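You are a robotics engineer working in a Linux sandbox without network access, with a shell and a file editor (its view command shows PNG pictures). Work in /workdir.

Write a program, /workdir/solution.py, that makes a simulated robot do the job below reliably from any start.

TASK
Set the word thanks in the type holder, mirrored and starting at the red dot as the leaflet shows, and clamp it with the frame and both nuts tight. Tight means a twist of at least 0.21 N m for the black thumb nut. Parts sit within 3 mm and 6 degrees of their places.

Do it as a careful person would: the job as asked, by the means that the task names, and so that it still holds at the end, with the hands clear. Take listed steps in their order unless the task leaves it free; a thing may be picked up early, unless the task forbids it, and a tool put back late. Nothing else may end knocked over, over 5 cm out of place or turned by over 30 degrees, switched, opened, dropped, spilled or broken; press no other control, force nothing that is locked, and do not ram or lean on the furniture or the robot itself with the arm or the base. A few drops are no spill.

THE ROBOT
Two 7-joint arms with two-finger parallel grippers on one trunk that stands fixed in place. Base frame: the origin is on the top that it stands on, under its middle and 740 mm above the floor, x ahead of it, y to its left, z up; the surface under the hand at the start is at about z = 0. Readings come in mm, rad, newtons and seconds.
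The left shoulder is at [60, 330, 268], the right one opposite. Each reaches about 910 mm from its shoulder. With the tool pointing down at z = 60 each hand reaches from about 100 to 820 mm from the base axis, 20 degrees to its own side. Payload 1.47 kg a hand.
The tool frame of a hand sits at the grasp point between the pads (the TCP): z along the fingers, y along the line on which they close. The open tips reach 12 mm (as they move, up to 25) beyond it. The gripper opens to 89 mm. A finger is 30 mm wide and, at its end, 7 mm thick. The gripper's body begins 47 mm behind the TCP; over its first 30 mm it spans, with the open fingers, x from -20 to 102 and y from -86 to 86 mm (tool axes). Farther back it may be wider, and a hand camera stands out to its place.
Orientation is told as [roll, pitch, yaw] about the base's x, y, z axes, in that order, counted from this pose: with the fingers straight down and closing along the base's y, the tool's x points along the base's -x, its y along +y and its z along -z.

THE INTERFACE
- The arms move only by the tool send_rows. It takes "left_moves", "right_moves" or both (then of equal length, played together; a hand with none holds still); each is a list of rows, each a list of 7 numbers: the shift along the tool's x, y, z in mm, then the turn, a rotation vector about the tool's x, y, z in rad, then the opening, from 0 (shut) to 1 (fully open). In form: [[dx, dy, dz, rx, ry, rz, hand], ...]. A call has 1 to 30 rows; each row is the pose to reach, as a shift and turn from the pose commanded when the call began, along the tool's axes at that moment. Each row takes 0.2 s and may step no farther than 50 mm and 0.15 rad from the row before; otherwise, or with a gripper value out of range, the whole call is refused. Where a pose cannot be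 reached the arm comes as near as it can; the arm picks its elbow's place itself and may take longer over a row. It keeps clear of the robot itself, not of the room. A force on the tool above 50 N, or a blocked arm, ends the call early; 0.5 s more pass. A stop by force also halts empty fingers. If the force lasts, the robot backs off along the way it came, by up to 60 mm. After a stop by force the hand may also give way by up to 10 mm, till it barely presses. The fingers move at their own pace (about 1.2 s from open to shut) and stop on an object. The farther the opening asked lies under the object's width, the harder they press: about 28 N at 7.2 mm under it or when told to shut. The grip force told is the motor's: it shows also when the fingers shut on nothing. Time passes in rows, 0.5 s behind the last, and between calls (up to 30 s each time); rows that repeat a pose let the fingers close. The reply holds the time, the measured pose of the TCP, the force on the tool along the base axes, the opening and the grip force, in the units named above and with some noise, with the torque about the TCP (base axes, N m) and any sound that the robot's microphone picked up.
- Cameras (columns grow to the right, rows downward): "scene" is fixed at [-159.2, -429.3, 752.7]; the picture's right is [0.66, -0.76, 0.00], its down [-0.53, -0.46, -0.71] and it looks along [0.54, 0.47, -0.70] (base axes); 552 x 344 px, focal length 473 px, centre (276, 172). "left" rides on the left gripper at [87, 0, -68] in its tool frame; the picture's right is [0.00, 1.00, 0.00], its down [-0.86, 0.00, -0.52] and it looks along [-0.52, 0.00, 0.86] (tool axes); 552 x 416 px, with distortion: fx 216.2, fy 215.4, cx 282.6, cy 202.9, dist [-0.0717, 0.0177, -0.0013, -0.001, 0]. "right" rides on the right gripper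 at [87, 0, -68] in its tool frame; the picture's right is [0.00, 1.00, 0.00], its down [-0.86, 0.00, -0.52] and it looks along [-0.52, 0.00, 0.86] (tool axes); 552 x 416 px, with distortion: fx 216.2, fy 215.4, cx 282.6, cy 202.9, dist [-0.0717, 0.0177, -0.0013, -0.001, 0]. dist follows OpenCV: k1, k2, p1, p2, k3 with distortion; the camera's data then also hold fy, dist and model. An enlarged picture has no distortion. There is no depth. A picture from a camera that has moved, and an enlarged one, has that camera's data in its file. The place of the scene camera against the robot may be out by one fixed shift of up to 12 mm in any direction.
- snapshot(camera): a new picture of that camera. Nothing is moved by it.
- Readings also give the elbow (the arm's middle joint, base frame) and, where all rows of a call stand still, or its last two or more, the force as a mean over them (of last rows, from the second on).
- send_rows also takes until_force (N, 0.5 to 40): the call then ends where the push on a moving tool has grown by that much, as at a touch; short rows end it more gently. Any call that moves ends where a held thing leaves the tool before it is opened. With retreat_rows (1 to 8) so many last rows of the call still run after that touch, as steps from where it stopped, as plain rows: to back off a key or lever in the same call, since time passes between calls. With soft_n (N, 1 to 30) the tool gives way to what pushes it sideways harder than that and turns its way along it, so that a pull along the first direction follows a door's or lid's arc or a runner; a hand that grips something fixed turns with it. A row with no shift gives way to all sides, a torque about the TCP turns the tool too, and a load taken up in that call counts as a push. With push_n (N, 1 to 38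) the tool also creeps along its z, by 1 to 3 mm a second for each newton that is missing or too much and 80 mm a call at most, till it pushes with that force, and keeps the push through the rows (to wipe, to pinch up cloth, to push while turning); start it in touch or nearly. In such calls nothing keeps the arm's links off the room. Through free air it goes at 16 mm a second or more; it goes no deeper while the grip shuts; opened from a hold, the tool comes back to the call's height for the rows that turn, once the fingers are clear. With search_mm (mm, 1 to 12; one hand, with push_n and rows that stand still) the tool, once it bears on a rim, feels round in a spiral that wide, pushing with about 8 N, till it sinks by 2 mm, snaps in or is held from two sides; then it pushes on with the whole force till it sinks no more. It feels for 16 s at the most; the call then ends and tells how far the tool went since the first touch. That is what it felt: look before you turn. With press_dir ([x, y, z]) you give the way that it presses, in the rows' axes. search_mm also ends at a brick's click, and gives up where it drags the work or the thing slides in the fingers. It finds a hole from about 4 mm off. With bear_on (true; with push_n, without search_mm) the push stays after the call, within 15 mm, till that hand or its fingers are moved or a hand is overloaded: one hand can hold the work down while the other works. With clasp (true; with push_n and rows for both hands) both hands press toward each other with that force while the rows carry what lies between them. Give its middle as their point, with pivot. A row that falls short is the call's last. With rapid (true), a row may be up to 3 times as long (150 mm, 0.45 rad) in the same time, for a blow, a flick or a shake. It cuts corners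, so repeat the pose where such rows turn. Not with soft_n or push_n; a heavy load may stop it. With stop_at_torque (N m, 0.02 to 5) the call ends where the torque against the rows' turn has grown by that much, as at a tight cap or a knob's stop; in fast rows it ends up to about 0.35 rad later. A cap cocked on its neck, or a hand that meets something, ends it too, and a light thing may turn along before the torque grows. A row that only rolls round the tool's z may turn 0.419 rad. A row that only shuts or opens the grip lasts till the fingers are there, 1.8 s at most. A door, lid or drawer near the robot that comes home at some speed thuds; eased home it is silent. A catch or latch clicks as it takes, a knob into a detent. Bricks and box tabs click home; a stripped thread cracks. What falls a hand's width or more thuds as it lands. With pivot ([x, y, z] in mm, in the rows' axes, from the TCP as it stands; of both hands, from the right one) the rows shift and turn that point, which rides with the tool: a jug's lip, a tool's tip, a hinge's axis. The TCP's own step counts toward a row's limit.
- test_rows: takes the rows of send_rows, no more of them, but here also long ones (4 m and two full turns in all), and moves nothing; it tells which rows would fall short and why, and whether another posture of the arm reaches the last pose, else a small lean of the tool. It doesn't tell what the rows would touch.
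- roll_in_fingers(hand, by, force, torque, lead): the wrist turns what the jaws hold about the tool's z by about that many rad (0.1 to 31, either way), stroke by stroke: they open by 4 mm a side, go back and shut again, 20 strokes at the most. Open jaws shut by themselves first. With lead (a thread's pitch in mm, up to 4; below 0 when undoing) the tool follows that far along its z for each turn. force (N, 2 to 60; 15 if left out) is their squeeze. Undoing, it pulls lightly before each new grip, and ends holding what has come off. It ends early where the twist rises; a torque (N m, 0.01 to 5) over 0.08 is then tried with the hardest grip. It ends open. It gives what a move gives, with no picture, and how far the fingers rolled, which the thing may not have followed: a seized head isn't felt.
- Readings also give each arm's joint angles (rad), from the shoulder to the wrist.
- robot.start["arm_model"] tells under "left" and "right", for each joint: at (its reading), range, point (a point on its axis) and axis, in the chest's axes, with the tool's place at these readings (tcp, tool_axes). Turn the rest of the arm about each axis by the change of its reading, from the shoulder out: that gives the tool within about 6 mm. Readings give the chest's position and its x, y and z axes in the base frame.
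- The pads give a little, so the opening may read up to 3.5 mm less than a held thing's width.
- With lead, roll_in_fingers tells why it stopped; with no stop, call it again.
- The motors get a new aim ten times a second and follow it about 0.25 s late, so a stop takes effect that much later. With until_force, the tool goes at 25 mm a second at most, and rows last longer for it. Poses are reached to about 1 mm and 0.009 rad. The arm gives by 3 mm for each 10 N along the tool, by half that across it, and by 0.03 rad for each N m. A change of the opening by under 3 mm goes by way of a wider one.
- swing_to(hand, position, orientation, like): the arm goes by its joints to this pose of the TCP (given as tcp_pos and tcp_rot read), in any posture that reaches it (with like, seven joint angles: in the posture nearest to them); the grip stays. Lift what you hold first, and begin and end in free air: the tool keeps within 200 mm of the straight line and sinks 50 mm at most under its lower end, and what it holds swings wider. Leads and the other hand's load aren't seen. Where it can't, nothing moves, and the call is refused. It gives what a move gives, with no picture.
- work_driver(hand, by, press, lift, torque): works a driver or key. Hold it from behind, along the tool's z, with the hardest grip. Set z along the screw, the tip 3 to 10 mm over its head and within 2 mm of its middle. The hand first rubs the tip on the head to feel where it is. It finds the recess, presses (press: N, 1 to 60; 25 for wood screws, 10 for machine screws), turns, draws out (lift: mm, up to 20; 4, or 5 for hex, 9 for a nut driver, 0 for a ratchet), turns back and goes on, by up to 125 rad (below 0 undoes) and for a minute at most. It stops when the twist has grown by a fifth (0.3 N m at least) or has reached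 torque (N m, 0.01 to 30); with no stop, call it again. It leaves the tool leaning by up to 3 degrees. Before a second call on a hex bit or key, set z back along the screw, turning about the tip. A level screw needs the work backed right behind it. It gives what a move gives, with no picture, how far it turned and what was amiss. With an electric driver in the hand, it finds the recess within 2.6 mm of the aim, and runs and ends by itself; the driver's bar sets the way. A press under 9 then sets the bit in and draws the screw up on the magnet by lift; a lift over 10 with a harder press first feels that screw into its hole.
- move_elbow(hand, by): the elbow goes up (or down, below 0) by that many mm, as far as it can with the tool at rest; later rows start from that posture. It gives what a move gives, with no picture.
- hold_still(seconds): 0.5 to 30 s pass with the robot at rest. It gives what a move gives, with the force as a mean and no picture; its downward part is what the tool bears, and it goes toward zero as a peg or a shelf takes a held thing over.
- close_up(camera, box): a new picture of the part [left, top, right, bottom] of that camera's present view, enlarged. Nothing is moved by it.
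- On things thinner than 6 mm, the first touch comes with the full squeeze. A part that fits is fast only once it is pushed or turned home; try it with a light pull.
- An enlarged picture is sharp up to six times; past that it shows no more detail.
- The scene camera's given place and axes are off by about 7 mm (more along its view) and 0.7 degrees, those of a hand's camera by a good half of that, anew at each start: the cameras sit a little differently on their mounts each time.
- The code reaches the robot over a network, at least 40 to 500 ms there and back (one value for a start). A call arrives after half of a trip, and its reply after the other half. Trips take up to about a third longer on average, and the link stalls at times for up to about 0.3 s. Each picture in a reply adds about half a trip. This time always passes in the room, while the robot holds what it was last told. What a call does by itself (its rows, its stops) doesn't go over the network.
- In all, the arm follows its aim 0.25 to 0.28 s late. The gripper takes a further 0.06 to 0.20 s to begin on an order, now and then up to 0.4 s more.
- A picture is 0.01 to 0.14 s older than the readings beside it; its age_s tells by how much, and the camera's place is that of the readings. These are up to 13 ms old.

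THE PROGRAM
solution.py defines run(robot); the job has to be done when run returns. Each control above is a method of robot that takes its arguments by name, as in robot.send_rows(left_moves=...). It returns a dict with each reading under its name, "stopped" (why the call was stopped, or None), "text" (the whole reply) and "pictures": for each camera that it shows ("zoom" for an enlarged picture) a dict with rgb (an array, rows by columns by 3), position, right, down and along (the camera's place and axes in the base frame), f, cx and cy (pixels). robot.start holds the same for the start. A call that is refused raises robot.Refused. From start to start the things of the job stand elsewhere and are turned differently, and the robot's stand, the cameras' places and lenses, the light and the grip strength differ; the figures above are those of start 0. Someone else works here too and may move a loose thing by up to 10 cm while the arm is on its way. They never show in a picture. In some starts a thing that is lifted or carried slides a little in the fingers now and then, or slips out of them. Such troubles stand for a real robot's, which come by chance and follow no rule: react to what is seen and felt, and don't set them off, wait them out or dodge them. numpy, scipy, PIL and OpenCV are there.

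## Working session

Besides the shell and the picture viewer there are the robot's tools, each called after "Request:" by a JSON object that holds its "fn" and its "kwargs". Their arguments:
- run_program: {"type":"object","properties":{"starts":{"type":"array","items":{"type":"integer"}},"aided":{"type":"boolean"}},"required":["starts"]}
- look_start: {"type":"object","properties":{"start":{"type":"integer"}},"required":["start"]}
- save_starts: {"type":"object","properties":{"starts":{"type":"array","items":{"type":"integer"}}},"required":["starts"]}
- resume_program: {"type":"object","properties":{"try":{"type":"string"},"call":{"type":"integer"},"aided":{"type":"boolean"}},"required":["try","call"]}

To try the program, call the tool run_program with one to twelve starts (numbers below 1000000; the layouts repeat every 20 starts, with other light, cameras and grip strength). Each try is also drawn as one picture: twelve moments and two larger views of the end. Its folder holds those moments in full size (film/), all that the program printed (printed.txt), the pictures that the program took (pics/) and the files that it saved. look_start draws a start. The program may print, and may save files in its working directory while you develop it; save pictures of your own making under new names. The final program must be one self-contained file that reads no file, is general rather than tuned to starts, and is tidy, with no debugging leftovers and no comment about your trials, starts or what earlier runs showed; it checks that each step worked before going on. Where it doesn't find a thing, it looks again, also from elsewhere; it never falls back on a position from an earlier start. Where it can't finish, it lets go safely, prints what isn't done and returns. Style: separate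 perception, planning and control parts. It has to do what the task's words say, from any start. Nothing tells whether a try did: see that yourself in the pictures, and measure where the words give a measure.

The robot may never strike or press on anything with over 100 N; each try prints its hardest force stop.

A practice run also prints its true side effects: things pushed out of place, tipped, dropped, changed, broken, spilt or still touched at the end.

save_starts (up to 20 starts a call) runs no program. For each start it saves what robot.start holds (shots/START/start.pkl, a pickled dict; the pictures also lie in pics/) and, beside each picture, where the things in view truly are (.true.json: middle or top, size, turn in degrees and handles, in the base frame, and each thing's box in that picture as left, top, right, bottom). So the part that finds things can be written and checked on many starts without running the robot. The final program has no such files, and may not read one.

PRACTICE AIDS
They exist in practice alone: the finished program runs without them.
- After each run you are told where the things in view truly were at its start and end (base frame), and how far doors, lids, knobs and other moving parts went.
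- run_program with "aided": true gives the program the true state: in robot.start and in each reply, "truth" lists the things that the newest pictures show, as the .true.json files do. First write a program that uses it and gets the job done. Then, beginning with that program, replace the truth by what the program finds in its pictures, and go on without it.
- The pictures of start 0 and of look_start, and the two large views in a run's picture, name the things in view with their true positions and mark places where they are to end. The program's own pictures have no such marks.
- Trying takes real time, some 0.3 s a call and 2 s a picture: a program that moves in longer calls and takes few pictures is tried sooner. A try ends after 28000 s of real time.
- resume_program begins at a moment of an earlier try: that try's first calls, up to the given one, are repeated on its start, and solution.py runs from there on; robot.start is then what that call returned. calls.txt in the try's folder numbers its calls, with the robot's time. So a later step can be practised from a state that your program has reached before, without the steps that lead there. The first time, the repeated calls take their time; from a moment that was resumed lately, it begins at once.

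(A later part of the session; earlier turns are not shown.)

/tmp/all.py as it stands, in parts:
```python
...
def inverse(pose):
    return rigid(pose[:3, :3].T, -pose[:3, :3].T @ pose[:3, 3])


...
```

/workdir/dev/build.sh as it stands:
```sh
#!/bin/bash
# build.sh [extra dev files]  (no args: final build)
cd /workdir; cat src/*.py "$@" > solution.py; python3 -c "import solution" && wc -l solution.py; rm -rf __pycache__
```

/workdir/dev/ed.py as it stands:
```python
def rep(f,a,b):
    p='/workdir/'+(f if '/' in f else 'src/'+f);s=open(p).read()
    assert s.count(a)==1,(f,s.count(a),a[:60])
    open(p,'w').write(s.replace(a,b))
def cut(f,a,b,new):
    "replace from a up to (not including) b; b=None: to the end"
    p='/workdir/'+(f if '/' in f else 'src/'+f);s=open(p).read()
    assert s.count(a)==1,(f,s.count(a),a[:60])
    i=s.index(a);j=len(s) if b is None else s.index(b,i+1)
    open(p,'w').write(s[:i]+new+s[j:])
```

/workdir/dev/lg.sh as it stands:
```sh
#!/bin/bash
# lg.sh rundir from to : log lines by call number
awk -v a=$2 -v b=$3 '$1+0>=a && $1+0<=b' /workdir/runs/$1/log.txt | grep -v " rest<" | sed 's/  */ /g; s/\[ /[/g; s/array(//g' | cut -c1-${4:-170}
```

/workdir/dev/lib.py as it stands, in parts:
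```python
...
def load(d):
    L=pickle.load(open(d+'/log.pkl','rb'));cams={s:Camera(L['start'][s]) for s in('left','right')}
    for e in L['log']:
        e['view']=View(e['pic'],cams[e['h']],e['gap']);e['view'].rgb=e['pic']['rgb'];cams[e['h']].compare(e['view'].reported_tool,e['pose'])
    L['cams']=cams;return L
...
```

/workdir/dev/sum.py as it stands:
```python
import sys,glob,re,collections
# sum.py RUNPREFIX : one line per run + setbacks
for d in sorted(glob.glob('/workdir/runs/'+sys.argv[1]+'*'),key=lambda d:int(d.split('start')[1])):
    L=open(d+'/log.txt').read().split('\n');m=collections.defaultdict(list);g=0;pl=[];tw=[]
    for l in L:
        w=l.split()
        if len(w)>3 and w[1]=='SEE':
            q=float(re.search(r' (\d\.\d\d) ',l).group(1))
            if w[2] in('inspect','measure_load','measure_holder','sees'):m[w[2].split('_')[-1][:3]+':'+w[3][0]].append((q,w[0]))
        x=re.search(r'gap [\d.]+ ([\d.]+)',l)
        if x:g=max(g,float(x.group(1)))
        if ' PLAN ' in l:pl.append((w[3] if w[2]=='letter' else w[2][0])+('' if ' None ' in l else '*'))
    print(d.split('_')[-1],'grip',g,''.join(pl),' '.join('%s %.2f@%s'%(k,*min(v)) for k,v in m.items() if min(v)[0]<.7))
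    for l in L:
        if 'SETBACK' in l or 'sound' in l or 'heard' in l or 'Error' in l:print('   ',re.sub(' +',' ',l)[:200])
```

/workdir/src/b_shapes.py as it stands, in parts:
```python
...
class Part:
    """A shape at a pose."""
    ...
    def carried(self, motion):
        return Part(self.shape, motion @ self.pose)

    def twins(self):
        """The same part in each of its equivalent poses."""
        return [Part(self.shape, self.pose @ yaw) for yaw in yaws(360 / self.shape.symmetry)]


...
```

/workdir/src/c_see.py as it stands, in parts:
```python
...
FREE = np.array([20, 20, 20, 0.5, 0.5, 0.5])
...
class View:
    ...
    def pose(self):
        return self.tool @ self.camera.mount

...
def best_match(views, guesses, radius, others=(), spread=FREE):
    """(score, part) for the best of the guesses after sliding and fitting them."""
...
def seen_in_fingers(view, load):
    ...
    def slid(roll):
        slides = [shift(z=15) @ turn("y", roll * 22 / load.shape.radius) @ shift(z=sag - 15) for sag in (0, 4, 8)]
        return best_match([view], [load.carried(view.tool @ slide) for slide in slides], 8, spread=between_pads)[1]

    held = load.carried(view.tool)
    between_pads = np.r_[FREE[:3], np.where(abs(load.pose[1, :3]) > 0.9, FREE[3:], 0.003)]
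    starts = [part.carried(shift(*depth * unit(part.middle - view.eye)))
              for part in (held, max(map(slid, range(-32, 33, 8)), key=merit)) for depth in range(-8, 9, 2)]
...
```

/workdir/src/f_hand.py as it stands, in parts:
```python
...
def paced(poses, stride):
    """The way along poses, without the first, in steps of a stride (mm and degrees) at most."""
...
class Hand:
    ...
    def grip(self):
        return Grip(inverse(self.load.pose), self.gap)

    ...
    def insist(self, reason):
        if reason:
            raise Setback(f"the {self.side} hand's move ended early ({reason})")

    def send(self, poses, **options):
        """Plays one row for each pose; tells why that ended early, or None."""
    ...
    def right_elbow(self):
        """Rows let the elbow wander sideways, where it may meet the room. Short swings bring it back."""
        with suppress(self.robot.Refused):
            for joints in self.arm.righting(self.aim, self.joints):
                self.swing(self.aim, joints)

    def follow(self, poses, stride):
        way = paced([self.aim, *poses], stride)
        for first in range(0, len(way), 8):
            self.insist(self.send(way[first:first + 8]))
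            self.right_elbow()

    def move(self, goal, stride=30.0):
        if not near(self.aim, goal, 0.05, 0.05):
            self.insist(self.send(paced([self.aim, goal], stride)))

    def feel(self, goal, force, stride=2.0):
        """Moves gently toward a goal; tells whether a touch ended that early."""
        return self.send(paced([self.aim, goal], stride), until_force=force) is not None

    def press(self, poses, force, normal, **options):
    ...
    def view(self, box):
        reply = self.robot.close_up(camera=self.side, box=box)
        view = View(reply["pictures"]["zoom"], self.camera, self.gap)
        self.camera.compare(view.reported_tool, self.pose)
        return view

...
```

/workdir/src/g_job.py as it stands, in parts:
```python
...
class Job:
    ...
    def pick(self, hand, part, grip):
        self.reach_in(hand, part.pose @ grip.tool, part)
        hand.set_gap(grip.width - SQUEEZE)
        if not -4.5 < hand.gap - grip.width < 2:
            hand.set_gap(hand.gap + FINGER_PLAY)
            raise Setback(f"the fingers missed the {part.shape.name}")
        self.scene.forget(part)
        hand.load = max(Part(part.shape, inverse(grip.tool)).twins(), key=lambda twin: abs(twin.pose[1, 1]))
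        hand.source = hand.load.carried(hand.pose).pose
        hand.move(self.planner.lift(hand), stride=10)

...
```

```bash
cd /workdir; cat dev/sim.py; cat dev/z_drop.py
```

```text
"offline planning run: sim.py [-j seed] [-v] layouts..."
from lib import *
import types,time
LAY=pickle.load(open('/workdir/dev/layouts.pkl','rb'));SH={s.name:s for s in[*TYPES.values(),NUT,FRAME,HOLDER]}
VERB='-v' in sys.argv
def setp(h,pose,joints):
    put(h,pose);h.reading[h.side+'_joint angles']=joints
def _move(h,poses,stride=0):
    j=h.joints;goal=poses[-1]
    for p in paced([h.aim,*poses],30):
        j=h.arm.solve(p,j)
        if j is None:raise Setback('rows out of reach')
    setp(h,goal,j);LOG.append(('move',h.side,goal,j,poses,h.load))
def _swing(h,goal,j):setp(h,goal,j);LOG.append(('swing',h.side,goal,j))
def _gap(h,g):h.opening=g;h.reading=dict(h.reading);h.reading[h.side+'_finger_gap']=g
Hand.follow=_move;Hand.move=lambda h,g,stride=0:_move(h,[g]);Hand.right_elbow=lambda h:0;Hand.swing=_swing;Hand.set_gap=_gap;LOG=[]
def make(s,seed=None):
    j=offline(s,(0,0));sc=j.scene;L=LAY[s];rng=np.random.default_rng(seed)
    J=lambda a:np.eye(4) if seed is None else shift(*rng.normal(0,a,2))
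    sc.board=Part(BOARD,J(2)@L['board'])
    for n,p in L['parts']:
        P=Part(SH[n],J(1)@p)
        if n=='holder':sc.holder=P
        else:
            sc.loose.append(P.carried(shift(z=-min(0,clearance(P,[sc.board])))))
    for h in j.hands:put(h,shift(280,h.sign*170,300)@turn('z',h.sign*90)@DOWN)
    return j
def random_layout(k):
    rng=np.random.default_rng(k);j=make(k%20);sc=j.scene;sc.loose=[]
    while True:
        b=np.array([rng.choice([270,320,370,370]),rng.choice([-110,-10,-10,40,90,-60])]);sc.board=Part(BOARD,shift(*b))
        p=b+(rng.uniform(-165,5),rng.uniform(-50,50))
        H=Part(HOLDER,shift(*p,8)@turn('z',rng.choice([-90,90])+rng.uniform(-50,50)))
        if beyond_board(sc.board,H.middle)>0:H=tipped(H,sc.board)
        F=Part(FRAME,shift(b[0]+85,b[1],18)@turn('z',90))
        if 180<p[0] and min(o.distance(H.cloud).min() for o in(*sc.fixtures,F))>5:break
    sc.holder=H;sc.loose=[F]
    for sh in[*TYPES.values(),NUT,NUT]:
        while True:
            p=np.r_[b+(rng.uniform(-190,68) if rng.random()<.5 else rng.uniform(-100,68),rng.uniform(-378,378)),8]
            att=turn('z',rng.uniform(0,360))@(np.eye(4) if sh is NUT or rng.random()<.93 else [turn('y',90),turn('x',103)][rng.integers(2)])
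            P=ways_to_rest(sh,att,p,sc.board)[0];d=lambda o:o.distance(P.cloud).min()
            if p[0]>95 and clearance(P,[sc.board])>-.1 and min(map(d,sc.things()))>rng.uniform(10,35) and d(sc.stand)>rng.uniform(17,60) and d(sc.fixtures[1])>10:break
        sc.loose.append(P)
    return j
def look(j,k):
    x,y,yaw,pitch=LOOKOUTS[k]
    for hand in sorted(j.hands,key=lambda hand:hand.sign*hand.aim[1,3]):
        j.travel(hand,shift(x,hand.sign*y,300)@turn('z',hand.sign*yaw)@turn('y',pitch)@DOWN);hand.set_gap(FULL_GAP)
def simulate(j,out,resurvey=False):
    sc,pl=j.scene,j.planner
    look(j,0)
    for k,seat in enumerate(SEATS):
        if seat in sc.seated:continue
        for _ in range(9):
            part=j.find(seat.shape);t=time.process_time();m=pl.next_move(part,seat);t=time.process_time()-t;h=m.hand;n=len(LOG)
            if h is None:raise Setback('no hand for '+part.shape.name)
            j.make_room_for(h);h.set_gap(m.grip.width+FINGER_PLAY);tool=part.pose@m.grip.tool
            try:j.travel(h,tool@shift(z=-STAND_OFF))
            except Setback as e:pl.failures.append((h,tool));out.append('noway' if 'free' in str(e) else 'rows');continue
            if not m.grip.width:
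                out.append('drag%s%.1f(t%d %.0fs)'%(h.side[0],m.cost,tilt(tool@DOWN),t));h.move(tool);h.move(m.goal@m.grip.tool@shift(z=-70));sc.forget(part);sc.loose.append(Part(part.shape,m.goal));continue
            h.move(tool);jj=h.joints;h.set_gap(m.grip.width);sc.forget(part);h.load=Part(part.shape,inverse(m.grip.tool));h.move(pl.lift(h))
            tag='%s%s%.1f'%(part.shape.name.split()[-1][0],h.side[0],m.cost)
            if VERB:print(tag,part.middle,'w',m.grip.width,'weak %.2f'%m.grip.weakness,'tilt %.0f'%tilt(tool@DOWN),jj,'cpu %.1f'%t,None if m.goal is None else (m.goal[:3,3],round(tilt(m.goal))))
            if m.goal is None:break
            out.append(tag+'*(w%d t%d>%d %.0fs)'%(m.grip.width,round(tilt(tool@DOWN)),round(tilt(m.goal)),t))
            j.travel(h,shift(z=50)@m.goal@m.grip.tool);h.move(m.goal@m.grip.tool);sc.loose.append(j.release(h))
        else:raise Setback('endless')
        j.measure_load=j.measure_holder=lambda h:True
        tf=j.hover(h,seat,(0,0,45 if k<6 else 33));h.move(tf());h.load=h.load;part=j.release(h);sc.fill(seat,seat.carried(sc.holder.pose))
        sw=sum(l[0]=='swing' for l in LOG[n:]);out.append(tag+('~%d'%sw if sw>3 else ''))
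        if seat.shape is NUT:
            h,start,deg=pl.strokes(seat.carried(sc.holder.pose));j.make_room_for(h);h.set_gap(37);j.travel(h,start@shift(z=-STAND_OFF));out.append('[%s%d]'%(h.side[0],deg))
        if resurvey:look(j,k%len(LOOKOUTS))
    for h in j.hands:j.park(h)
if __name__=='__main__':
    a=[x for x in sys.argv[1:] if x!='-v'];seed=None
    if a[0]=='-j':seed=int(a[1]);a=a[2:]
    for s in map(int,a):
        out=[];t0=time.process_time()
        try:simulate(make(s,seed) if s<20 else random_layout(s),out,seed is not None)
        except Setback as e:out.append('FAIL '+str(e))
        print(s,' '.join(out),'%.0fs'%(time.process_time()-t0),flush=True)


# ---- injected drops (development) ----
_CALM=[(209,-113),(239,105),(220,-23)];_send=Hand.send;_DR=dict(done=set(),rng=None)
def _dsend(h,poses,**o):
    j=_J[0];rng=_DR['rng']=_DR['rng'] or np.random.default_rng(int(abs(j.robot.start['left_tcp_pos'][0]*1000+j.robot.start['right_force'][0]*77)))
    key=len(j.scene.seated);who=[f.name for f in _tb.extract_stack()]
    if h.load and not o and key not in _DR['done'] and 'hover' in who and min(length(j.scene.holder.middle[:2]-c) for c in _CALM)>9:
        H=j.scene.holder;lim=_DR.setdefault(key,rng.choice([-1,25,45,70,110],p=[.15,.15,.25,.25,.2]))
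        seat=SEATS[key].carried(H.pose).middle
        for k,p in enumerate(poses):
            if length((h.load.carried(p).middle-seat)[:2])<lim:
                _DR['done'].add(key);_send(h,poses[:k+1]);_log(_N[0],'SETBACK inject',h.load.shape.name,moved(inverse(H.pose),h.load.carried(p).middle))
                keep,load=h.opening,h.load;h.load=None;h.opening=h.gap+3.5;_send(h,[h.aim]);h.opening=keep;_send(h,[h.aim]);h.load=load
                return _send(h,[h.aim])
    return _send(h,poses,**o)
Hand.send=_dsend;_LIMIT=4500
```

```bash
cd /workdir; dev/lg.sh 034_start99 425 482 200
```

```text
425 SEE look_in_seat letter K 0.96 [-34.7 -0.4 12. 0. -0. 0.1] tilt 0.0 cpu 0.0 ('err', [0.7, 0.2, -0.2]))
425 PLAN letter S [170.6 351. 24.7] left cost 4.45 w 0 weak 0.00 tooltilt 45 ([203.9, 373.2, 7.7]), 0) cpu 3.2
426 730 set_gap<approach l [156.8 54.8 129.2] F [-0.3 -0.1 0.5] Tz 0.01 gap 10.4 0.0 stops so far: 1
427 733 follow<travel l [237.7 208.7 104.7] F [-0.1 -0.4 -0.1] Tz -0.02 gap 10.4 0.0 stops so far: 1
428 735 follow<travel l [222.6 319.2 113.2] F [-0.4 0.3 -0.3] Tz -0.02 gap 10.4 0.1 stops so far: 1
430 SEE inspect letter S 0.97 [172. 349.6 7.8 0. 0. 9.5] tilt 0.0 cpu 0.2 ('err', [-0. , 0.6, -0.2]))
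431 738 set_gap<drag l [222.6 319. 113.1] F [1.3 0.2 0.3] Tz 0.02 gap 0.0 18.4 stops so far: 1
432 741 move<drag l [182.7 342.5 70. ] F [0.1 0.1 0.6] Tz 0.01 gap 0.0 19.1 stops so far: 1
433 744 feel<drag l [184.1 343. 62.8] F [0.4 0.8 -0.1] Tz 0.0 gap 0.0 19.1 stops so far: 1 | stopped in row 10 (left hand): touch
434 746 press<drag l [215.4 367. 58.2] F [0.1 0. 0.2] Tz -0.03 gap 0.0 18.3 stops so far: 1
435 748 move<drag l [256.9 340.9 107.5] F [-0.5 0.1 -0.6] Tz 0.01 gap 0.0 18.5 stops so far: 1
437 SEE inspect letter S 0.45 [183.3 373.2 24.6 73.2 45.7 -26.6] tilt 85.2 cpu 1.5
438 755 follow<travel l [297.9 234.3 232.9] F [-0.4 -0.1 0. ] Tz 0.02 gap 0.0 18.3 stops so far: 1
439 756 right_elbow<follow l [300.4 233.5 233. ] F [-0.7 0.3 0.2] Tz -0.01 gap 0.0 18.8 [-0.1 2.5 1.7] stops so far: 1
440 757 right_elbow<follow l [300.3 233.6 233. ] F [-0.2 0.4 -0.8] Tz -0.02 gap 0.0 18.6 [-0. 2.5 1.7] stops so far: 1
441 759 follow<travel l [289. 199.9 299.6] F [-0.1 0.2 0.2] Tz 0.02 gap 0.0 19.2 stops so far: 1
442 761 set_gap<survey l [289.1 200.1 299.3] F [-0.7 0.5 1. ] Tz -0.03 gap 88.8 0.0 stops so far: 1
443 766 travel<survey r [277.4 -228.2 219.9] F [0.4 0.7 0.7] Tz -0.02 gap 33.4 0.0 [-0. 2.7 -1.6] stops so far: 1
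444 771 travel<survey r [249.9 -130.8 314.3] F [-0.5 0.7 -0.2] Tz -0.01 gap 33.4 0.1 [0.1 2.3 2.1] stops so far: 1
445 772 travel<survey r [290.3 -200. 300.2] F [0.3 -0.3 -0.6] Tz -0.02 gap 33.4 0.2 [-0. 2.4 1.9] stops so far: 1
446 774 set_gap<survey r [289.8 -200.1 299.4] F [-0.2 -0.5 0.5] Tz -0.03 gap 88.5 0.0 stops so far: 1
451 SEE measure holder 0.83 [0.8 -1. 0.1 0. -0.1 -0.1] tilt 0.1 cpu 0.1 ('err', [2.2, 0.9, 1.9]))
452 SEE measure holder 0.81 [-0.2 1.8 0.2 0. 0. 0.3] tilt 0.1 cpu 0.1 ('err', [-0.6, 2. , 2.1]))
453 SEE look_in_seat letter S 0.29 [-54.6 0. 12. -0. -0. 0.3] tilt 0.0 cpu 0.0
454 SEE look_in_seat letter S 0.19 [-53.4 3.2 12. 0. -0. 0.6] tilt 0.0 cpu 0.0
455 SEE inspect frame 0.94 [356.7 90.4 18. -0. -0. 90.2] tilt 0.0 cpu 0.4 ('err', [1.7, 0.4, -0.5]))
456 SEE find_small_things letter S 0.95 [172.7 349.5 7.6 0. -0. 9.2] tilt 0.0 cpu 0.2 ('err', [0.7, 0.5, -0.4]))
457 SEE find_small_things nut 0.88 [238.9 -197.2 10.9 15.1 7.7 1.3] tilt 16.9 cpu 0.1 ('err', [-1.2, 2. , 2.6]))
458 SEE find_small_things nut 0.84 [263.9 -102.5 7.9 -0. 0. 11.7] tilt 0.0 cpu 0.1 ('err', [-1.1, 1.5, -0.1]))
458 PLAN letter S [172.7 349.5 24.6] left cost 4.44 w 0 weak 0.00 tooltilt 45 ([211.9, 357.4, 7.6]), 0) cpu 3.3
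459 792 travel<park r [250.1 -130.5 315.1] F [0.2 0. -0.2] Tz 0.01 gap 88.5 0.1 [0. 2.3 2.1] stops so far: 1
460 794 travel<park r [282.4 -143.8 200.3] F [0.5 0.2 0.4] Tz 0.0 gap 88.5 0.1 [0. 2.7 1.5] stops so far: 1
461 797 travel<park r [300.3 -330.1 200.3] F [-0.6 -0.7 0.9] Tz -0.01 gap 88.5 0.1 [-0. 2.8 -0. ] stops so far: 1
462 800 travel<park r [277.5 -431.3 199.6] F [-0.4 0.7 -0.1] Tz -0.02 gap 88.5 0.1 [-0. 2.8 -1.5] stops so far: 1
463 801 travel<park r [272.2 -452.1 220.4] F [-0.2 0.4 0.1] Tz 0.0 gap 88.5 0.0 [-0. 2.7 -1.6] stops so far: 1
464 803 set_gap<approach l [289.2 200.1 299.2] F [0.6 -0.3 0. ] Tz -0.03 gap 9.0 0.0 stops so far: 1
465 806 follow<travel l [293.1 216.1 261.9] F [-0.1 0.6 -0.1] Tz -0.03 gap 9.0 0.1 stops so far: 1
466 808 follow<travel l [289.6 237.3 222.9] F [1.1 0.1 -0.4] Tz -0.01 gap 9.0 0.1 stops so far: 1
467 811 follow<travel l [281.1 262.6 186.2] F [-0.8 -0.1 0.6] Tz 0.0 gap 9.0 0.1 stops so far: 1
468 812 right_elbow<follow l [280.3 261.6 186.8] F [0.5 0.2 -0.2] Tz 0.02 gap 9.0 0.0 [-0.2 2.5 0. ] stops so far: 1
469 813 right_elbow<follow l [280.5 261.7 186.7] F [0.2 -1.2 -0.8] Tz 0.01 gap 9.0 0.1 [-0. 2.5 -0. ] stops so far: 1
470 816 follow<travel l [262.9 285.4 152.9] F [1.2 -0.6 -0.7] Tz -0.01 gap 9.0 0.1 stops so far: 1
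471 818 follow<travel l [239.1 307.6 123.9] F [-0.2 -0.3 -0.6] Tz 0.01 gap 9.0 0.0 stops so far: 1
472 820 follow<travel l [225.9 318.9 112.9] F [-0.2 0.7 0.3] Tz 0.01 gap 9.0 0.0 stops so far: 1
474 SEE inspect letter S 0.95 [171.6 350.6 7.9 0. 0. 9.9] tilt 0.0 cpu 0.2 ('err', [-0.4, 1.6, -0.1]))
475 823 set_gap<drag l [226.7 318. 112.8] F [-0.4 0.1 0.2] Tz 0.0 gap 0.0 20.4 stops so far: 1
476 826 move<drag l [181.2 343.9 71.2] F [0.6 0.6 0.1] Tz -0.02 gap 0.0 20.3 stops so far: 1
477 829 feel<drag l [182.9 344.8 62.9] F [0.6 0.1 -0.4] Tz -0.04 gap 0.0 20.4 stops so far: 1 | stopped in row 11 (left hand): touch
478 832 press<drag l [223.5 350.7 61.2] F [0.1 -0.2 -0.2] Tz 0.02 gap 0.0 20.3 stops so far: 1
479 TRUTH letter s type [197. 353. 16.] yaw 174.0 tilt 90
479 834 move<drag l [264.5 325.5 109.6] F [-0.7 0.3 -0.4] Tz 0.0 gap 0.0 20.5 stops so far: 1
481 SEE inspect letter S 0.89 [179.6 351.7 16.2 -7.4 89.8 7.4] tilt 90.0 cpu 0.4 ('err', [-0.6, 1.4, 0.2]))
481 PLAN letter S [196.4 354.4 16.2] left cost 3.04 w 32.0 weak 0.43 tooltilt 22 ([241.4, 6.7, 16.2]), 90) cpu 6.9
482 844 set_gap<approach l [264.4 325.8 109.3] F [-0.1 -0.2 0.6] Tz 0.02 gap 42.2 0.0 stops so far: 1
```

```bash
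cd /workdir; python3 - <<'E'
exec(open('/workdir/dev/ed.py').read())
rep('g_job.py',"""        hand.load = max(Part(part.shape, inverse(grip.tool)).twins(), key=lambda twin: abs(twin.pose[1, 1]))
""","""        hand.load = Part(part.shape, inverse(grip.tool))
""")
rep('c_see.py',"""        return best_match([view], [load.carried(view.tool @ slide) for slide in slides], 8, spread=between_pads)[1]

    held = load.carried(view.tool)
    between_pads = np.r_[FREE[:3], np.where(abs(load.pose[1, :3]) > 0.9, FREE[3:], 0.003)]
""","""        return best_match([view], [square.carried(view.tool @ slide) for slide in slides], 8, spread=between_pads)[1]

    square = max(load.twins(), key=lambda twin: abs(twin.pose[1, 1]))
    held = square.carried(view.tool)
    between_pads = np.r_[FREE[:3], np.where(abs(square.pose[1, :3]) > 0.9, FREE[3:], 0.003)]
""")
rep('f_hand.py',"""    def follow(self, poses, stride):
        way = paced([self.aim, *poses], stride)
        for first in range(0, len(way), 8):
            self.insist(self.send(way[first:first + 8]))
            self.right_elbow()
""","""    def follow(self, poses, stride):
        \"\"\"Goes along poses in short legs, and back over a leg on which the arm has come to touch something.\"\"\"
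        way, was_clear = [self.aim, *paced([self.aim, *poses], stride)], False
        for first in range(0, len(way) - 1, 8):
            leg = way[first:first + 9]
            reason = self.send(leg[1:])
            clear = "leant on" not in self.reading["text"]
            if was_clear and not clear:
                self.move(leg[0], stride)
                reason = "the arm touched something"
            self.insist(reason)
            self.right_elbow()
            was_clear = clear
""")
E
cat dev/t_load.py; ls -la dev/set.pkl
```

```text
"in-hand measurement with true and slid priors: t_load.py half"
from lib import *
rng=np.random.default_rng(0);R={};bad=[]
for e in dataset('measure_load')[int(sys.argv[1])::2]:
    if e['err'] is None:continue
    v=setview(e);p=Part(SHAPES[e['name']],e['pose']);true=moved(inverse(v.tool),p.middle-e['err']);p=p.carried(inverse(v.tool))
    p=max(p.twins(),key=lambda t:abs(t.pose[1,1]))
    G=[Part(p.shape,inverse(g.tool)) for g in setting_grips(p.shape)];G=[g for g in G if length(g.middle-true)<2.5]
    if length(e['err'])>2:
        if not G:continue
        p=max((fit(g.carried(v.tool),[v],(1,.7,.4)) for g in G),key=lambda f:score(f,[v])).carried(inverse(v.tool))
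    if score(p.carried(v.tool),[v])<.4:continue
    for kind in('same','slid','slid'):
        M=shift(*rng.normal(0,(.7,.1,.7)))
        if kind=='slid':M=M@inverse(shift(z=15)@turn('y',rng.uniform(-30,30)*22/p.shape.radius)@shift(rng.uniform(-3,3),0,rng.uniform(0,8)-15))
        q,f=seen_in_fingers(v,p.carried(M));d=length(f.middle-true);a=min(apart(t.pose,p.pose)[1] for t in f.twins())
        R.setdefault((kind,e['name'][:3]),[]).append((q,d,a))
        if d>2.5 or q<.55 or a>5:print(kind,e['run'],e['n'],e['name'],'q %.2f d %.1f a %.0f'%(q,d,a),'true q %.2f'%score(p.carried(v.tool),[v]),'M',to_step(M)[[0,2,4]]);bad.append(draw(v,[f.carried(v.tool)],'%s %d %.2f'%(e['run'],e['n'],q)))
for k,x in sorted(R.items()):x=np.array(x);print(k,len(x),'q',np.percentile(x[:,0],[0,2,10,50]),'d',np.percentile(x[:,1],[50,90,98,100]),'a',np.percentile(x[:,2],[50,90,98,100]))
if bad:mont(bad[:12],4,400,'/workdir/dev/m%s.png'%sys.argv[1])
-rw-r--r-- 1 agent agent 3622942 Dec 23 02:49 dev/set.pkl
```

```bash
cd /workdir/dev; sed -i 's/q,f=seen_in_fingers(v,p.carried(M));/q,f=seen_in_fingers(v,p.twins()[rng.integers(p.shape.symmetry)].carried(M));/; s/\[int(sys.argv\[1\])::2\]/[int(sys.argv[1])::int(sys.argv[2])]/' t_load.py; (timeout 400 python3 t_load.py 0 8 > /tmp/l0.txt 2>&1 &  timeout 400 python3 t_load.py 1 8 > /tmp/l1.txt 2>&1; wait); cat /tmp/l0.txt /tmp/l1.txt; cd ..; dev/build.sh dev/z_debug.py dev/z_drop.py
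```

```text
same 025_start59 699 nut q 0.87 d 2.6 a 2 true q 0.83 M [-0.31  0.71  0.  ]
slid 032_start63 221 letter H q 0.83 d 2.7 a 0 true q 0.92 M [ 0.71 -2.87  0.11]
slid 032_start63 221 letter H q 0.83 d 1.9 a 11 true q 0.92 M [-2.47 -6.38  0.24]
('same', 'fra') 3 q [0.85 0.86 0.86 0.9 ] d [0.74 0.81 0.82 0.82] a [0.06 0.12 0.13 0.13]
('same', 'let') 34 q [0.83 0.86 0.89 0.95] d [0.81 1.28 1.68 1.96] a [0.03 0.13 0.22 0.36]
('same', 'nut') 14 q [0.84 0.84 0.85 0.87] d [0.98 1.99 2.47 2.57] a [0.23 1.45 1.77 1.86]
('slid', 'fra') 6 q [0.77 0.77 0.78 0.81] d [0.73 1.01 1.03 1.03] a [0.07 0.11 0.11 0.12]
('slid', 'let') 68 q [0.75 0.77 0.8  0.87] d [0.8  1.25 1.96 2.66] a [ 0.04  0.13  0.4  11.26]
('slid', 'nut') 28 q [0.76 0.77 0.77 0.79] d [0.97 1.64 2.34 2.44] a [0.09 1.17 2.29 2.47]
slid 025_start43 302 nut q 0.62 d 3.0 a 2 true q 0.69 M [ 3.19 -0.59 -0.21]
slid 025_start53 81 letter H q 0.67 d 10.3 a 7 true q 0.95 M [-0.69 -6.09  0.16]
('same', 'fra') 5 q [0.8  0.81 0.83 0.93] d [0.93 1.28 1.38 1.4 ] a [0.05 0.12 0.13 0.14]
('same', 'let') 33 q [0.85 0.85 0.87 0.94] d [0.95 1.31 1.55 1.8 ] a [0.04 0.24 1.4  2.66]
('same', 'nut') 13 q [0.68 0.72 0.84 0.87] d [0.93 1.36 1.63 1.72] a [0.08 1.04 1.53 1.65]
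('slid', 'fra') 10 q [0.72 0.72 0.73 0.85] d [1.06 1.4  1.41 1.41] a [0.04 0.11 0.15 0.16]
('slid', 'let') 66 q [0.67 0.76 0.79 0.86] d [ 0.95  1.31  1.76 10.33] a [0.04 0.35 2.66 7.25]
('slid', 'nut') 26 q [0.6  0.61 0.78 0.79] d [0.92 1.84 2.62 3.02] a [0.1  1.56 1.69 1.75]
2217 solution.py
```

Request:
{"fn": "run_program", "kwargs": {"starts": [60,61,62,63,68,69,71,77], "aided": true}}

```text
start 60: the program ran to its end; ended at 734 s after 478 calls; force stops 0; side effects: none; picture: runs/035_start60/film.png
truly, at the start (base frame, mm): type holder middle [322.0, 4.0, 30.0], turned -88.0 degrees; letter t type middle [357.0, 155.0, 25.0], turned 7.0 degrees; letter h type middle [266.0, -173.0, 25.0], turned 129.0 degrees; letter a type middle [288.0, 214.0, 25.0], turned 137.0 degrees; letter n type middle [331.0, -203.0, 25.0], turned 18.0 degrees; letter k type middle [422.0, 245.0, 25.0], turned -11.0 degrees; letter s type middle [221.0, 236.0, 25.0], turned -110.0 degrees; blue clamp frame middle [447.0, 8.0, 21.0], turned -88.0 degrees; black thumb nut middle [398.0, -148.0, 15.0], turned 16.0 degrees; black thumb nut middle [408.0, -269.0, 15.0], turned -13.0 degrees; leaflet middle [639.0, -3.0, 133.0], turned -90.0 degrees; type project board middle [362.0, 5.0, 9.0], turned -88.0 degrees
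truly, at the end (base frame, mm): type holder middle [322.0, 4.0, 30.0], turned -88.0 degrees; letter t type middle [323.0, -49.0, 37.0], turned -88.0 degrees; letter h type middle [323.0, -28.0, 37.0], turned 92.0 degrees; letter a type middle [323.0, -4.0, 37.0], turned -89.0 degrees; letter n type middle [330.0, 216.0, 19.0], turned -46.0 degrees; letter k type middle [421.0, 245.0, 25.0], turned -11.0 degrees; letter s type middle [221.0, 236.0, 25.0], turned -110.0 degrees; blue clamp frame middle [448.0, 8.0, 21.0], turned -88.0 degrees; black thumb nut middle [398.0, -148.0, 15.0], turned 16.0 degrees; black thumb nut middle [408.0, -269.0, 15.0], turned -13.0 degrees
Setback: row 1 steps farther than a row can; nothing moved.
Setback: the letter H has slipped out of the fingers.
Setback: the letter A has slipped out of the fingers.
Setback: the letter N has slipped out of the fingers.
Setback: the letter N has slipped out of the fingers.
Setback: the right hand's move ended early (stopped in row 1 (right hand): the held thing 
Setback: the letter N has slipped out of the fingers.
Not done: the letter N is not in its place; the letter K is not in its place; the letter S

start 61: the program ran to its end; ended at 1289 s after 721 calls; force stops 0; side effects: none; picture: runs/035_start61/film.png
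truly, at the start (base frame, mm): type holder middle [286.0, -45.0, 30.0], turned 88.0 degrees; letter t type middle [419.0, 144.0, 25.0], turned -55.0 degrees; letter h type middle [327.0, -211.0, 25.0], turned 117.0 degrees; letter a type middle [282.0, 119.0, 25.0], turned 19.0 degrees; letter n type middle [228.0, -243.0, 25.0], turned 13.0 degrees; letter k type middle [381.0, 363.0, 17.0], turned -121.0 degrees; letter s type middle [231.0, 275.0, 25.0], turned 152.0 degrees; blue clamp frame middle [455.0, -10.0, 21.0], turned -90.0 degrees; black thumb nut middle [379.0, -88.0, 15.0], turned 99.0 degrees; black thumb nut middle [412.0, -230.0, 15.0], turned 166.0 degrees; leaflet middle [638.0, 77.0, 133.0], turned -92.0 degrees; type project board middle [370.0, -10.0, 9.0], turned -90.0 degrees
truly, at the end (base frame, mm): type holder middle [286.0, -44.0, 30.0], turned 88.0 degrees; letter t type middle [288.0, 9.0, 37.0], turned 88.0 degrees; letter h type middle [287.0, -12.0, 37.0], turned -92.0 degrees; letter a type middle [286.0, -36.0, 37.0], turned 88.0 degrees; letter n type middle [285.0, -57.0, 37.0], turned -92.0 degrees; letter k type middle [284.0, -78.0, 37.0], turned 88.0 degrees; letter s type middle [285.0, -96.0, 37.0], turned 88.0 degrees; blue clamp frame middle [306.0, -34.0, 41.0], turned -92.0 degrees; black thumb nut middle [379.0, -88.0, 15.0], turned 99.0 degrees; black thumb nut middle [412.0, -230.0, 15.0], turned 166.0 degrees
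Setback: the letter A has slipped out of the fingers.
Setback: the letter N has slipped out of the fingers.
Setback: the letter S has slipped out of the fingers.
Setback: the frame has slipped out of the fingers.
Setback: no hand can reach the frame where it is.
Setback: no hand can reach the frame where it is.
Setback: no hand can reach the frame where it is.
Not done: the frame is not in its place; the nut is not in its place; the nut is not in it

start 62: the program ran to its end; ended at 1124 s after 804 calls; force stops 0; side effects: none; picture: runs/035_start62/film.png
truly, at the start (base frame, mm): type holder middle [345.0, -24.0, 30.0], turned -95.0 degrees; letter t type middle [409.0, 141.0, 25.0], turned -63.0 degrees; letter h type middle [256.0, -187.0, 25.0], turned 69.0 degrees; letter a type middle [260.0, 213.0, 25.0], turned -149.0 degrees; letter n type middle [233.0, -286.0, 25.0], turned 36.0 degrees; letter k type middle [392.0, 263.0, 25.0], turned 35.0 degrees; letter s type middle [353.0, 327.0, 17.0], turned 153.0 degrees; blue clamp frame middle [455.0, -10.0, 21.0], turned -90.0 degrees; black thumb nut middle [432.0, -195.0, 15.0], turned -155.0 degrees; black thumb nut middle [397.0, -320.0, 11.0], turned -2.0 degrees; leaflet middle [635.0, -10.0, 133.0], turned -90.0 degrees; type project board middle [370.0, -10.0, 9.0], turned -90.0 degrees
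truly, at the end (base frame, mm): type holder middle [342.0, -24.0, 30.0], turned -93.0 degrees; letter t type middle [339.0, -77.0, 37.0], turned -93.0 degrees; letter h type middle [340.0, -56.0, 37.0], turned -93.0 degrees; letter a type middle [341.0, -33.0, 37.0], turned -93.0 degrees; letter n type middle [342.0, -11.0, 37.0], turned 87.0 degrees; letter k type middle [343.0, 10.0, 37.0], turned -93.0 degrees; letter s type middle [344.0, 28.0, 37.0], turned -93.0 degrees; blue clamp frame middle [395.0, -17.0, 14.0], turned -93.0 degrees; black thumb nut middle [433.0, -195.0, 15.0], turned -155.0 degrees; black thumb nut middle [397.0, -320.0, 11.0], turned -2.0 degrees
Setback: the letter T is no longer where it was.
Setback: the letter T has slipped out of the fingers.
Setback: the letter H has slipped out of the fingers.
Setback: the letter A has slipped out of the fingers.
Setback: the letter N has slipped out of the fingers.
Setback: the letter K has slipped out of the fingers.
Setback: the letter S has slipped out of the fingers.
Setback: the frame has slipped out of the fingers.
Setback: no hand can reach the frame where it is.
Setback: no hand can reach the frame where it is.
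Setback: no hand can reach the frame where it is.
Not done: the frame is not in its place; the nut is not in its place; the nut is not in it

start 63: the program ran to its end; ended at 1423 s after 722 calls; force stops 0; side effects: none; picture: runs/035_start63/film.png
truly, at the start (base frame, mm): type holder middle [230.0, -10.0, 30.0], turned -90.0 degrees; letter t type middle [281.0, 154.0, 25.0], turned -48.0 degrees; letter h type middle [254.0, -197.0, 25.0], turned -131.0 degrees; letter a type middle [136.0, 112.0, 25.0], turned -57.0 degrees; letter n type middle [206.0, -339.0, 11.0], turned -76.0 degrees; letter k type middle [287.0, 261.0, 25.0], turned 37.0 degrees; letter s type middle [193.0, 227.0, 25.0], turned -22.0 degrees; blue clamp frame middle [355.0, -10.0, 21.0], turned -90.0 degrees; black thumb nut middle [300.0, -195.0, 15.0], turned 90.0 degrees; black thumb nut middle [280.0, -387.0, 7.0], turned -124.0 degrees; leaflet middle [538.0, -53.0, 133.0], turned -89.0 degrees; type project board middle [270.0, -10.0, 9.0], turned -90.0 degrees
truly, at the end (base frame, mm): type holder middle [230.0, -10.0, 30.0], turned -90.0 degrees; letter t type middle [230.0, -63.0, 37.0], turned -90.0 degrees; letter h type middle [230.0, -42.0, 37.0], turned 90.0 degrees; letter a type middle [230.0, -19.0, 37.0], turned -90.0 degrees; letter n type middle [230.0, 3.0, 37.0], turned -90.0 degrees; letter k type middle [229.0, 23.0, 37.0], turned -90.0 degrees; letter s type middle [230.0, 42.0, 37.0], turned 90.0 degrees; blue clamp frame middle [249.0, -7.0, 41.0], turned -90.0 degrees; black thumb nut middle [300.0, -195.0, 15.0], turned 90.0 degrees; black thumb nut middle [280.0, -387.0, 7.0], turned -124.0 degrees
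Setback: the letter H has slipped out of the fingers.
Setback: the letter A has slipped out of the fingers.
Setback: no free way for the right hand.
Setback: the letter N has slipped out of the fingers.
Setback: the letter S has slipped out of the fingers.
Setback: the frame has slipped out of the fingers.
Setback: no hand can reach the frame where it is.
Setback: no hand can reach the frame where it is.
Setback: no hand can reach the frame where it is.
Not done: the frame is not in its place; the nut is not in its place; the nut is not in it

start 68: the program ran to its end; ended at 944 s after 615 calls; force stops 0; side effects: none; picture: runs/035_start68/film.png
truly, at the start (base frame, mm): type holder middle [289.0, 126.0, 30.0], turned 117.0 degrees; letter t type middle [327.0, 288.0, 25.0], turned 19.0 degrees; letter h type middle [281.0, -37.0, 25.0], turned 86.0 degrees; letter a type middle [276.0, 291.0, 25.0], turned 28.0 degrees; letter n type middle [176.0, -251.0, 17.0], turned -105.0 degrees; letter k type middle [403.0, 332.0, 25.0], turned 81.0 degrees; letter s type middle [279.0, 375.0, 25.0], turned -157.0 degrees; blue clamp frame middle [453.0, 105.0, 21.0], turned -89.0 degrees; black thumb nut middle [405.0, -116.0, 15.0], turned 40.0 degrees; black thumb nut middle [337.0, -266.0, 7.0], turned -118.0 degrees; leaflet middle [640.0, 64.0, 133.0], turned -89.0 degrees; type project board middle [368.0, 104.0, 9.0], turned -89.0 degrees
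truly, at the end (base frame, mm): type holder middle [289.0, 126.0, 30.0], turned 117.0 degrees; letter t type middle [265.0, 173.0, 37.0], turned 117.0 degrees; letter h type middle [275.0, 155.0, 37.0], turned 117.0 degrees; letter a type middle [285.0, 134.0, 37.0], turned 117.0 degrees; letter n type middle [295.0, 115.0, 37.0], turned -63.0 degrees; letter k type middle [304.0, 97.0, 37.0], turned 117.0 degrees; letter s type middle [313.0, 81.0, 37.0], turned 117.0 degrees; blue clamp frame middle [314.0, 123.0, 41.0], turned -62.0 degrees; black thumb nut middle [405.0, -116.0, 15.0], turned 40.0 degrees; black thumb nut middle [337.0, -266.0, 7.0], turned -118.0 degrees
Setback: the letter H has slipped out of the fingers.
Setback: the letter A is no longer where it was.
Setback: the letter A has slipped out of the fingers.
Setback: the letter N has slipped out of the fingers.
Setback: the letter K has slipped out of the fingers.
Setback: the letter S has slipped out of the fingers.
Setback: the frame has slipped out of the fingers.
Setback: no hand can reach the frame where it is.
Setback: no hand can reach the frame where it is.
Setback: no hand can reach the frame where it is.
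Not done: the frame is not in its place; the nut is not in its place; the nut is not in it

start 69: the program ran to its end; ended at 981 s after 689 calls; force stops 0; side effects: none; picture: runs/035_start69/film.png
truly, at the start (base frame, mm): type holder middle [211.0, -2.0, 27.0], turned -93.0 degrees; letter t type middle [399.0, 126.0, 25.0], turned -73.0 degrees; letter h type middle [363.0, -256.0, 25.0], turned 162.0 degrees; letter a type middle [323.0, 202.0, 25.0], turned -104.0 degrees; letter n type middle [288.0, -289.0, 25.0], turned 170.0 degrees; letter k type middle [388.0, 262.0, 25.0], turned 31.0 degrees; letter s type middle [310.0, 287.0, 25.0], turned -74.0 degrees; blue clamp frame middle [455.0, -10.0, 21.0], turned -90.0 degrees; black thumb nut middle [381.0, -145.0, 15.0], turned -105.0 degrees; black thumb nut middle [422.0, -302.0, 15.0], turned -75.0 degrees; leaflet middle [635.0, 23.0, 133.0], turned -89.0 degrees; type project board middle [370.0, -10.0, 9.0], turned -90.0 degrees
truly, at the end (base frame, mm): type holder middle [210.0, -2.0, 27.0], turned -92.0 degrees; letter t type middle [206.0, -55.0, 34.0], turned -92.0 degrees; letter h type middle [207.0, -34.0, 34.0], turned 88.0 degrees; letter a type middle [208.0, -10.0, 34.0], turned -92.0 degrees; letter n type middle [208.0, 11.0, 34.0], turned -92.0 degrees; letter k type middle [209.0, 32.0, 35.0], turned -92.0 degrees; letter s type middle [210.0, 50.0, 35.0], turned 88.0 degrees; blue clamp frame middle [209.0, -3.0, 32.0], turned -92.0 degrees; black thumb nut middle [381.0, -145.0, 15.0], turned -105.0 degrees; black thumb nut middle [219.0, -107.0, 44.0], turned 4.0 degrees
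Setback: the letter H has slipped out of the fingers.
Setback: the letter A has slipped out of the fingers.
Setback: the letter K has slipped out of the fingers.
Setback: the letter S has slipped out of the fingers.
Setback: the frame does not go over the letters.
Setback: the nut has slipped out of the fingers.
Setback: no hand can reach the seat of the nut.
Setback: no hand can reach the seat of the nut.
Setback: no hand can reach the seat of the nut.
Not done: the nut is not in its place; the nut is not in its place; a nut is not tight; a

start 71: the program ran to its end; ended at 1245 s after 810 calls; force stops 0; side effects: none; picture: runs/035_start71/film.png
truly, at the start (base frame, mm): type holder middle [263.0, -63.0, 30.0], turned -136.0 degrees; letter t type middle [349.0, 184.0, 25.0], turned -145.0 degrees; letter h type middle [273.0, -205.0, 25.0], turned -136.0 degrees; letter a type middle [255.0, 135.0, 25.0], turned -77.0 degrees; letter n type middle [222.0, -244.0, 25.0], turned -24.0 degrees; letter k type middle [356.0, 319.0, 17.0], turned 15.0 degrees; letter s type middle [236.0, 208.0, 25.0], turned 164.0 degrees; blue clamp frame middle [441.0, -14.0, 21.0], turned -91.0 degrees; black thumb nut middle [383.0, -198.0, 15.0], turned 89.0 degrees; black thumb nut middle [407.0, -272.0, 15.0], turned 89.0 degrees; leaflet middle [631.0, 70.0, 133.0], turned -90.0 degrees; type project board middle [356.0, -13.0, 9.0], turned -91.0 degrees
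truly, at the end (base frame, mm): type holder middle [263.0, -64.0, 30.0], turned -136.0 degrees; letter t type middle [224.0, -100.0, 37.0], turned -136.0 degrees; letter h type middle [240.0, -86.0, 37.0], turned -136.0 degrees; letter a type middle [257.0, -70.0, 37.0], turned -136.0 degrees; letter n type middle [272.0, -55.0, 37.0], turned 44.0 degrees; letter k type middle [287.0, -40.0, 37.0], turned -136.0 degrees; letter s type middle [300.0, -28.0, 37.0], turned -136.0 degrees; blue clamp frame middle [297.0, -112.0, 11.0], turned 47.0 degrees; black thumb nut middle [383.0, -198.0, 15.0], turned 89.0 degrees; black thumb nut middle [407.0, -273.0, 15.0], turned 89.0 degrees
Setback: the letter T has slipped out of the fingers.
Setback: the letter T has slipped out of the fingers.
Setback: the letter H has slipped out of the fingers.
Setback: the letter H has slipped out of the fingers.
Setback: the letter A has slipped out of the fingers.
Setback: the letter K has slipped out of the fingers.
Setback: the letter K has slipped out of the fingers.
Setback: the letter S has slipped out of the fingers.
Setback: the frame has slipped out of the fingers.
Setback: the frame has slipped out of the fingers.
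Setback: the frame has slipped out of the fingers.
Setback: the frame has slipped out of the fingers.
Not done: the frame is not in its place; the nut is not in its place; the nut is not in it

start 77: the program ran to its end; ended at 908 s after 658 calls; force stops 1, the hardest at 54 N; side effects: none; picture: runs/035_start77/film.png
truly, at the start (base frame, mm): type holder middle [187.0, -2.0, 30.0], turned 55.0 degrees; letter t type middle [329.0, 173.0, 25.0], turned 179.0 degrees; letter h type middle [252.0, -171.0, 25.0], turned 168.0 degrees; letter a type middle [269.0, 150.0, 25.0], turned 73.0 degrees; letter n type middle [195.0, -262.0, 25.0], turned 25.0 degrees; letter k type middle [308.0, 341.0, 17.0], turned -62.0 degrees; letter s type middle [292.0, 229.0, 25.0], turned -47.0 degrees; blue clamp frame middle [401.0, -18.0, 21.0], turned -91.0 degrees; black thumb nut middle [299.0, -242.0, 15.0], turned 174.0 degrees; black thumb nut middle [338.0, -293.0, 15.0], turned 40.0 degrees; leaflet middle [585.0, -10.0, 133.0], turned -90.0 degrees; type project board middle [316.0, -16.0, 9.0], turned -91.0 degrees
truly, at the end (base frame, mm): type holder middle [188.0, -2.0, 29.0], turned 55.0 degrees; letter t type middle [218.0, 41.0, 37.0], turned 55.0 degrees; letter h type middle [206.0, 24.0, 37.0], turned -125.0 degrees; letter a type middle [193.0, 5.0, 37.0], turned 55.0 degrees; letter n type middle [180.0, -13.0, 37.0], turned -125.0 degrees; letter k type middle [168.0, -30.0, 37.0], turned 55.0 degrees; letter s type middle [287.0, -120.0, 23.0], turned 36.0 degrees; blue clamp frame middle [401.0, -18.0, 21.0], turned -91.0 degrees; black thumb nut middle [300.0, -242.0, 15.0], turned 174.0 degrees; black thumb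 nut middle [338.0, -293.0, 15.0], turned 40.0 degrees
Setback: the letter T has slipped out of the fingers.
Setback: the letter T has slipped out of the fingers.
Setback: the letter A has slipped out of the fingers.
Setback: the letter N has slipped out of the fingers.
Setback: the letter K has slipped out of the fingers.
Setback: the letter S has slipped out of the fingers.
Setback: the letter S has slipped out of the fingers.
Setback: the letter S has slipped out of the fingers.
Setback: the right hand's move ended early (stopped in row 1 (right hand): the force on th
Not done: the letter S is not in its place; the frame is not in its place; the nut is not
```

```bash
cd /workdir; python3 dev/sum.py 035 | cut -c1-170 | grep -v "inject letter"
```

```text
start60 grip 22.0 TTHHAA*A*ANN*N*N*N* 
    52 SETBACK refused send_rows None 0 row 1 steps farther than a row can; nothing moved
    134 SETBACK the letter H has slipped out of the fingers
    135 SETBACK the left hand's move ended early (stopped in row 1 (left hand): the held thing left the tool; the commanded pose is now the measured one)
    208 SETBACK the letter A has slipped out of the fingers
    352 SETBACK the letter N has slipped out of the fingers
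    398 SETBACK the letter N has slipped out of the fingers
    399 SETBACK the right hand's move ended early (stopped in row 1 (right hand): the held thing left the tool; the commanded pose is now the measured one)
    473 SETBACK the letter N has slipped out of the fingersTraceback (most recent call last):
  File "/workdir/dev/sum.py", line 8, in <module>
    q=float(re.search(r' (\d\.\d\d) ',l).group(1))
            ^^^^^^^^^^^^^^^^^^^^^^^^^^^^^^^^^^
AttributeError: 'NoneType' object has no attribute 'group'
```

```bash
cd /workdir; sed -i 's/ (\\d\\.\\d\\d) / (-?\\d\\.\\d\\d) /' dev/sum.py; python3 dev/sum.py 035 | cut -c1-150 | grep -v "inject letter\|letter . has slipped"; dev/lg.sh 035_start60 44 56 170
```

```text
start60 grip 22.0 TTHHAA*A*ANN*N*N*N* 
    52 SETBACK refused send_rows None 0 row 1 steps farther than a row can; nothing moved
    135 SETBACK the left hand's move ended early (stopped in row 1 (left hand): the held thing left the tool; the commanded pose is now the measured o
    399 SETBACK the right hand's move ended early (stopped in row 1 (right hand): the held thing left the tool; the commanded pose is now the measured
start61 grip 28.8 THAA*A*ANN*N*N*NKSSf ins:f -0.13@686
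    525 SETBACK inject frame [ 9.1 -20.9 72.1]
    528 SETBACK the frame has slipped out of the fingers
    593 SETBACK no hand can reach the frame where it is
    656 SETBACK no hand can reach the frame where it is
    719 SETBACK no hand can reach the frame where it is
start62 grip 23.8 TTTHH*H*HAANNKK*KSSff*f*f*f*f* ins:f 0.13@759 see:l 0.00@45
    45 SETBACK the letter T is no longer where it was
    616 SETBACK inject frame [-12.7 42.5 70.8]
    619 SETBACK the frame has slipped out of the fingers
    635 SETBACK no hand can reach the frame where it is
    733 SETBACK no hand can reach the frame where it is
    802 SETBACK no hand can reach the frame where it is
start63 grip 28.7 THH*H*HAA*A*A*AANNKSSf ins:f -0.11@700
    350 SETBACK no free way for the right hand
    590 SETBACK inject frame [-3.3 21.7 70.1]
    593 SETBACK the frame has slipped out of the fingers
    633 SETBACK no hand can reach the frame where it is
    647 SETBACK no hand can reach the frame where it is
    716 SETBACK no hand can reach the frame where it is
start68 grip 26.9 THHAAK*A*ANNKKSSSff*f* ins:f -0.10@576 see:l 0.00@147
    147 SETBACK the letter A is no longer where it was
    496 SETBACK inject frame [-14.7 -15. 72.2]
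    499 SETBACK the frame has slipped out of the fingers
    514 SETBACK no hand can reach the frame where it is
    537 SETBACK no hand can reach the frame where it is
    603 SETBACK no hand can reach the frame where it is
start69 grip 28.7 THN*H*HAANKKSS*S*Sffn ins:l 0.52@382
    563 SETBACK the frame does not go over the letters
    646 SETBACK inject nut [104.2 19.1 63.1]
    649 SETBACK the nut has slipped out of the fingers
    663 SETBACK no hand can reach the seat of the nut
    675 SETBACK no hand can reach the seat of the nut
    687 SETBACK no hand can reach the seat of the nut
start71 grip 27.7 TTTHHHAAANKKK*K*K*KSSfff*f*f*f*f*f*f*f*f ins:f 0.28@745
    53 SETBACK the left hand's move ended early (stopped in row 1 (left hand): the held thing left the tool; the commanded pose is now the measured on
    361 SETBACK the left hand's move ended early (stopped in row 1 (left hand): the held thing left the tool; the commanded pose is now the measured o
    608 SETBACK inject frame [17. 41.6 72.1]
    611 SETBACK the frame has slipped out of the fingers
    641 SETBACK the frame has slipped out of the fingers
    670 SETBACK the frame has slipped out of the fingers
    807 SETBACK the frame has slipped out of the fingers
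start77 grip 28.4 TTT*T*TTHAAN*NNKKSSSS*S* 
    51 SETBACK the left hand's move ended early (stopped in row 2 (left hand): the held thing left the tool; the commanded pose is now the measured on
    516 SETBACK the right hand's move ended early (stopped in row 2 (right hand): the held thing left the tool; the commanded pose is now the measured
    650 SETBACK the right hand's move ended early (stopped in row 1 (right hand): the force on the tool passed its limit at 54 N (the readings are fro
44 60 feel<reach_in l [347.3 153.7 47.5] F [0. -0.8 -0.6] Tz 0.03 gap 32.2 0.1 
46 62 set_gap<pick l [347.5 153.6 47.7] F [0.1 0. -0.6] Tz -0.01 gap 22.1 20.6 
47 64 move<pick l [346.6 153.4 72.3] F [-0.5 -0.4 -1.1] Tz 0.01 gap 22.1 21.1 
48 70 follow<travel l [350.2 81.5 80.4] F [0.2 -0.6 -1.3] Tz -0.01 gap 22.1 21.0 
49 72 follow<travel l [335.6 0.2 80.7] F [-1. -0.5 -1.3] Tz -0.03 gap 22.1 20.8 
49 SETBACK inject letter T [14.1 15.8 49.6]
50 TRUTH letter t type [338. -5. 45.] yaw -60.0 tilt 5
50 73 follow<travel l [335.6 -0.3 81. ] F [-0.9 -0.2 -0.4] Tz 0.01 gap 25.9 0.6 
51 74 follow<travel l [335.5 -0.1 80.9] F [-0.3 -0.2 0.4] Tz -0.03 gap 21.8 20.3 
52 75 follow<travel l [335.5 -0.1 80.9] F [-1.1 0.4 -0.5] Tz 0.01 gap 21.8 20.7 
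52 SETBACK refused send_rows None 0 row 1 steps farther than a row can; nothing moved
53 77 move<let_go l [335.2 -0.3 125.7] F [-0.1 -0.3 -1.4] Tz -0.01 gap 21.8 20.8 
54 82 follow<travel l [366.7 46.4 89.3] F [0.1 0. -1.8] Tz 0.0 gap 21.8 20.7 
55 84 follow<travel l [402.7 123.9 81.3] F [0.5 -0.3 -1.9] Tz 0.02 gap 21.8 20.8 
56 86 follow<travel l [361.9 193.5 70.1] F [-0.3 1. -2. ] Tz 0.04 gap 21.8 20.9 
```

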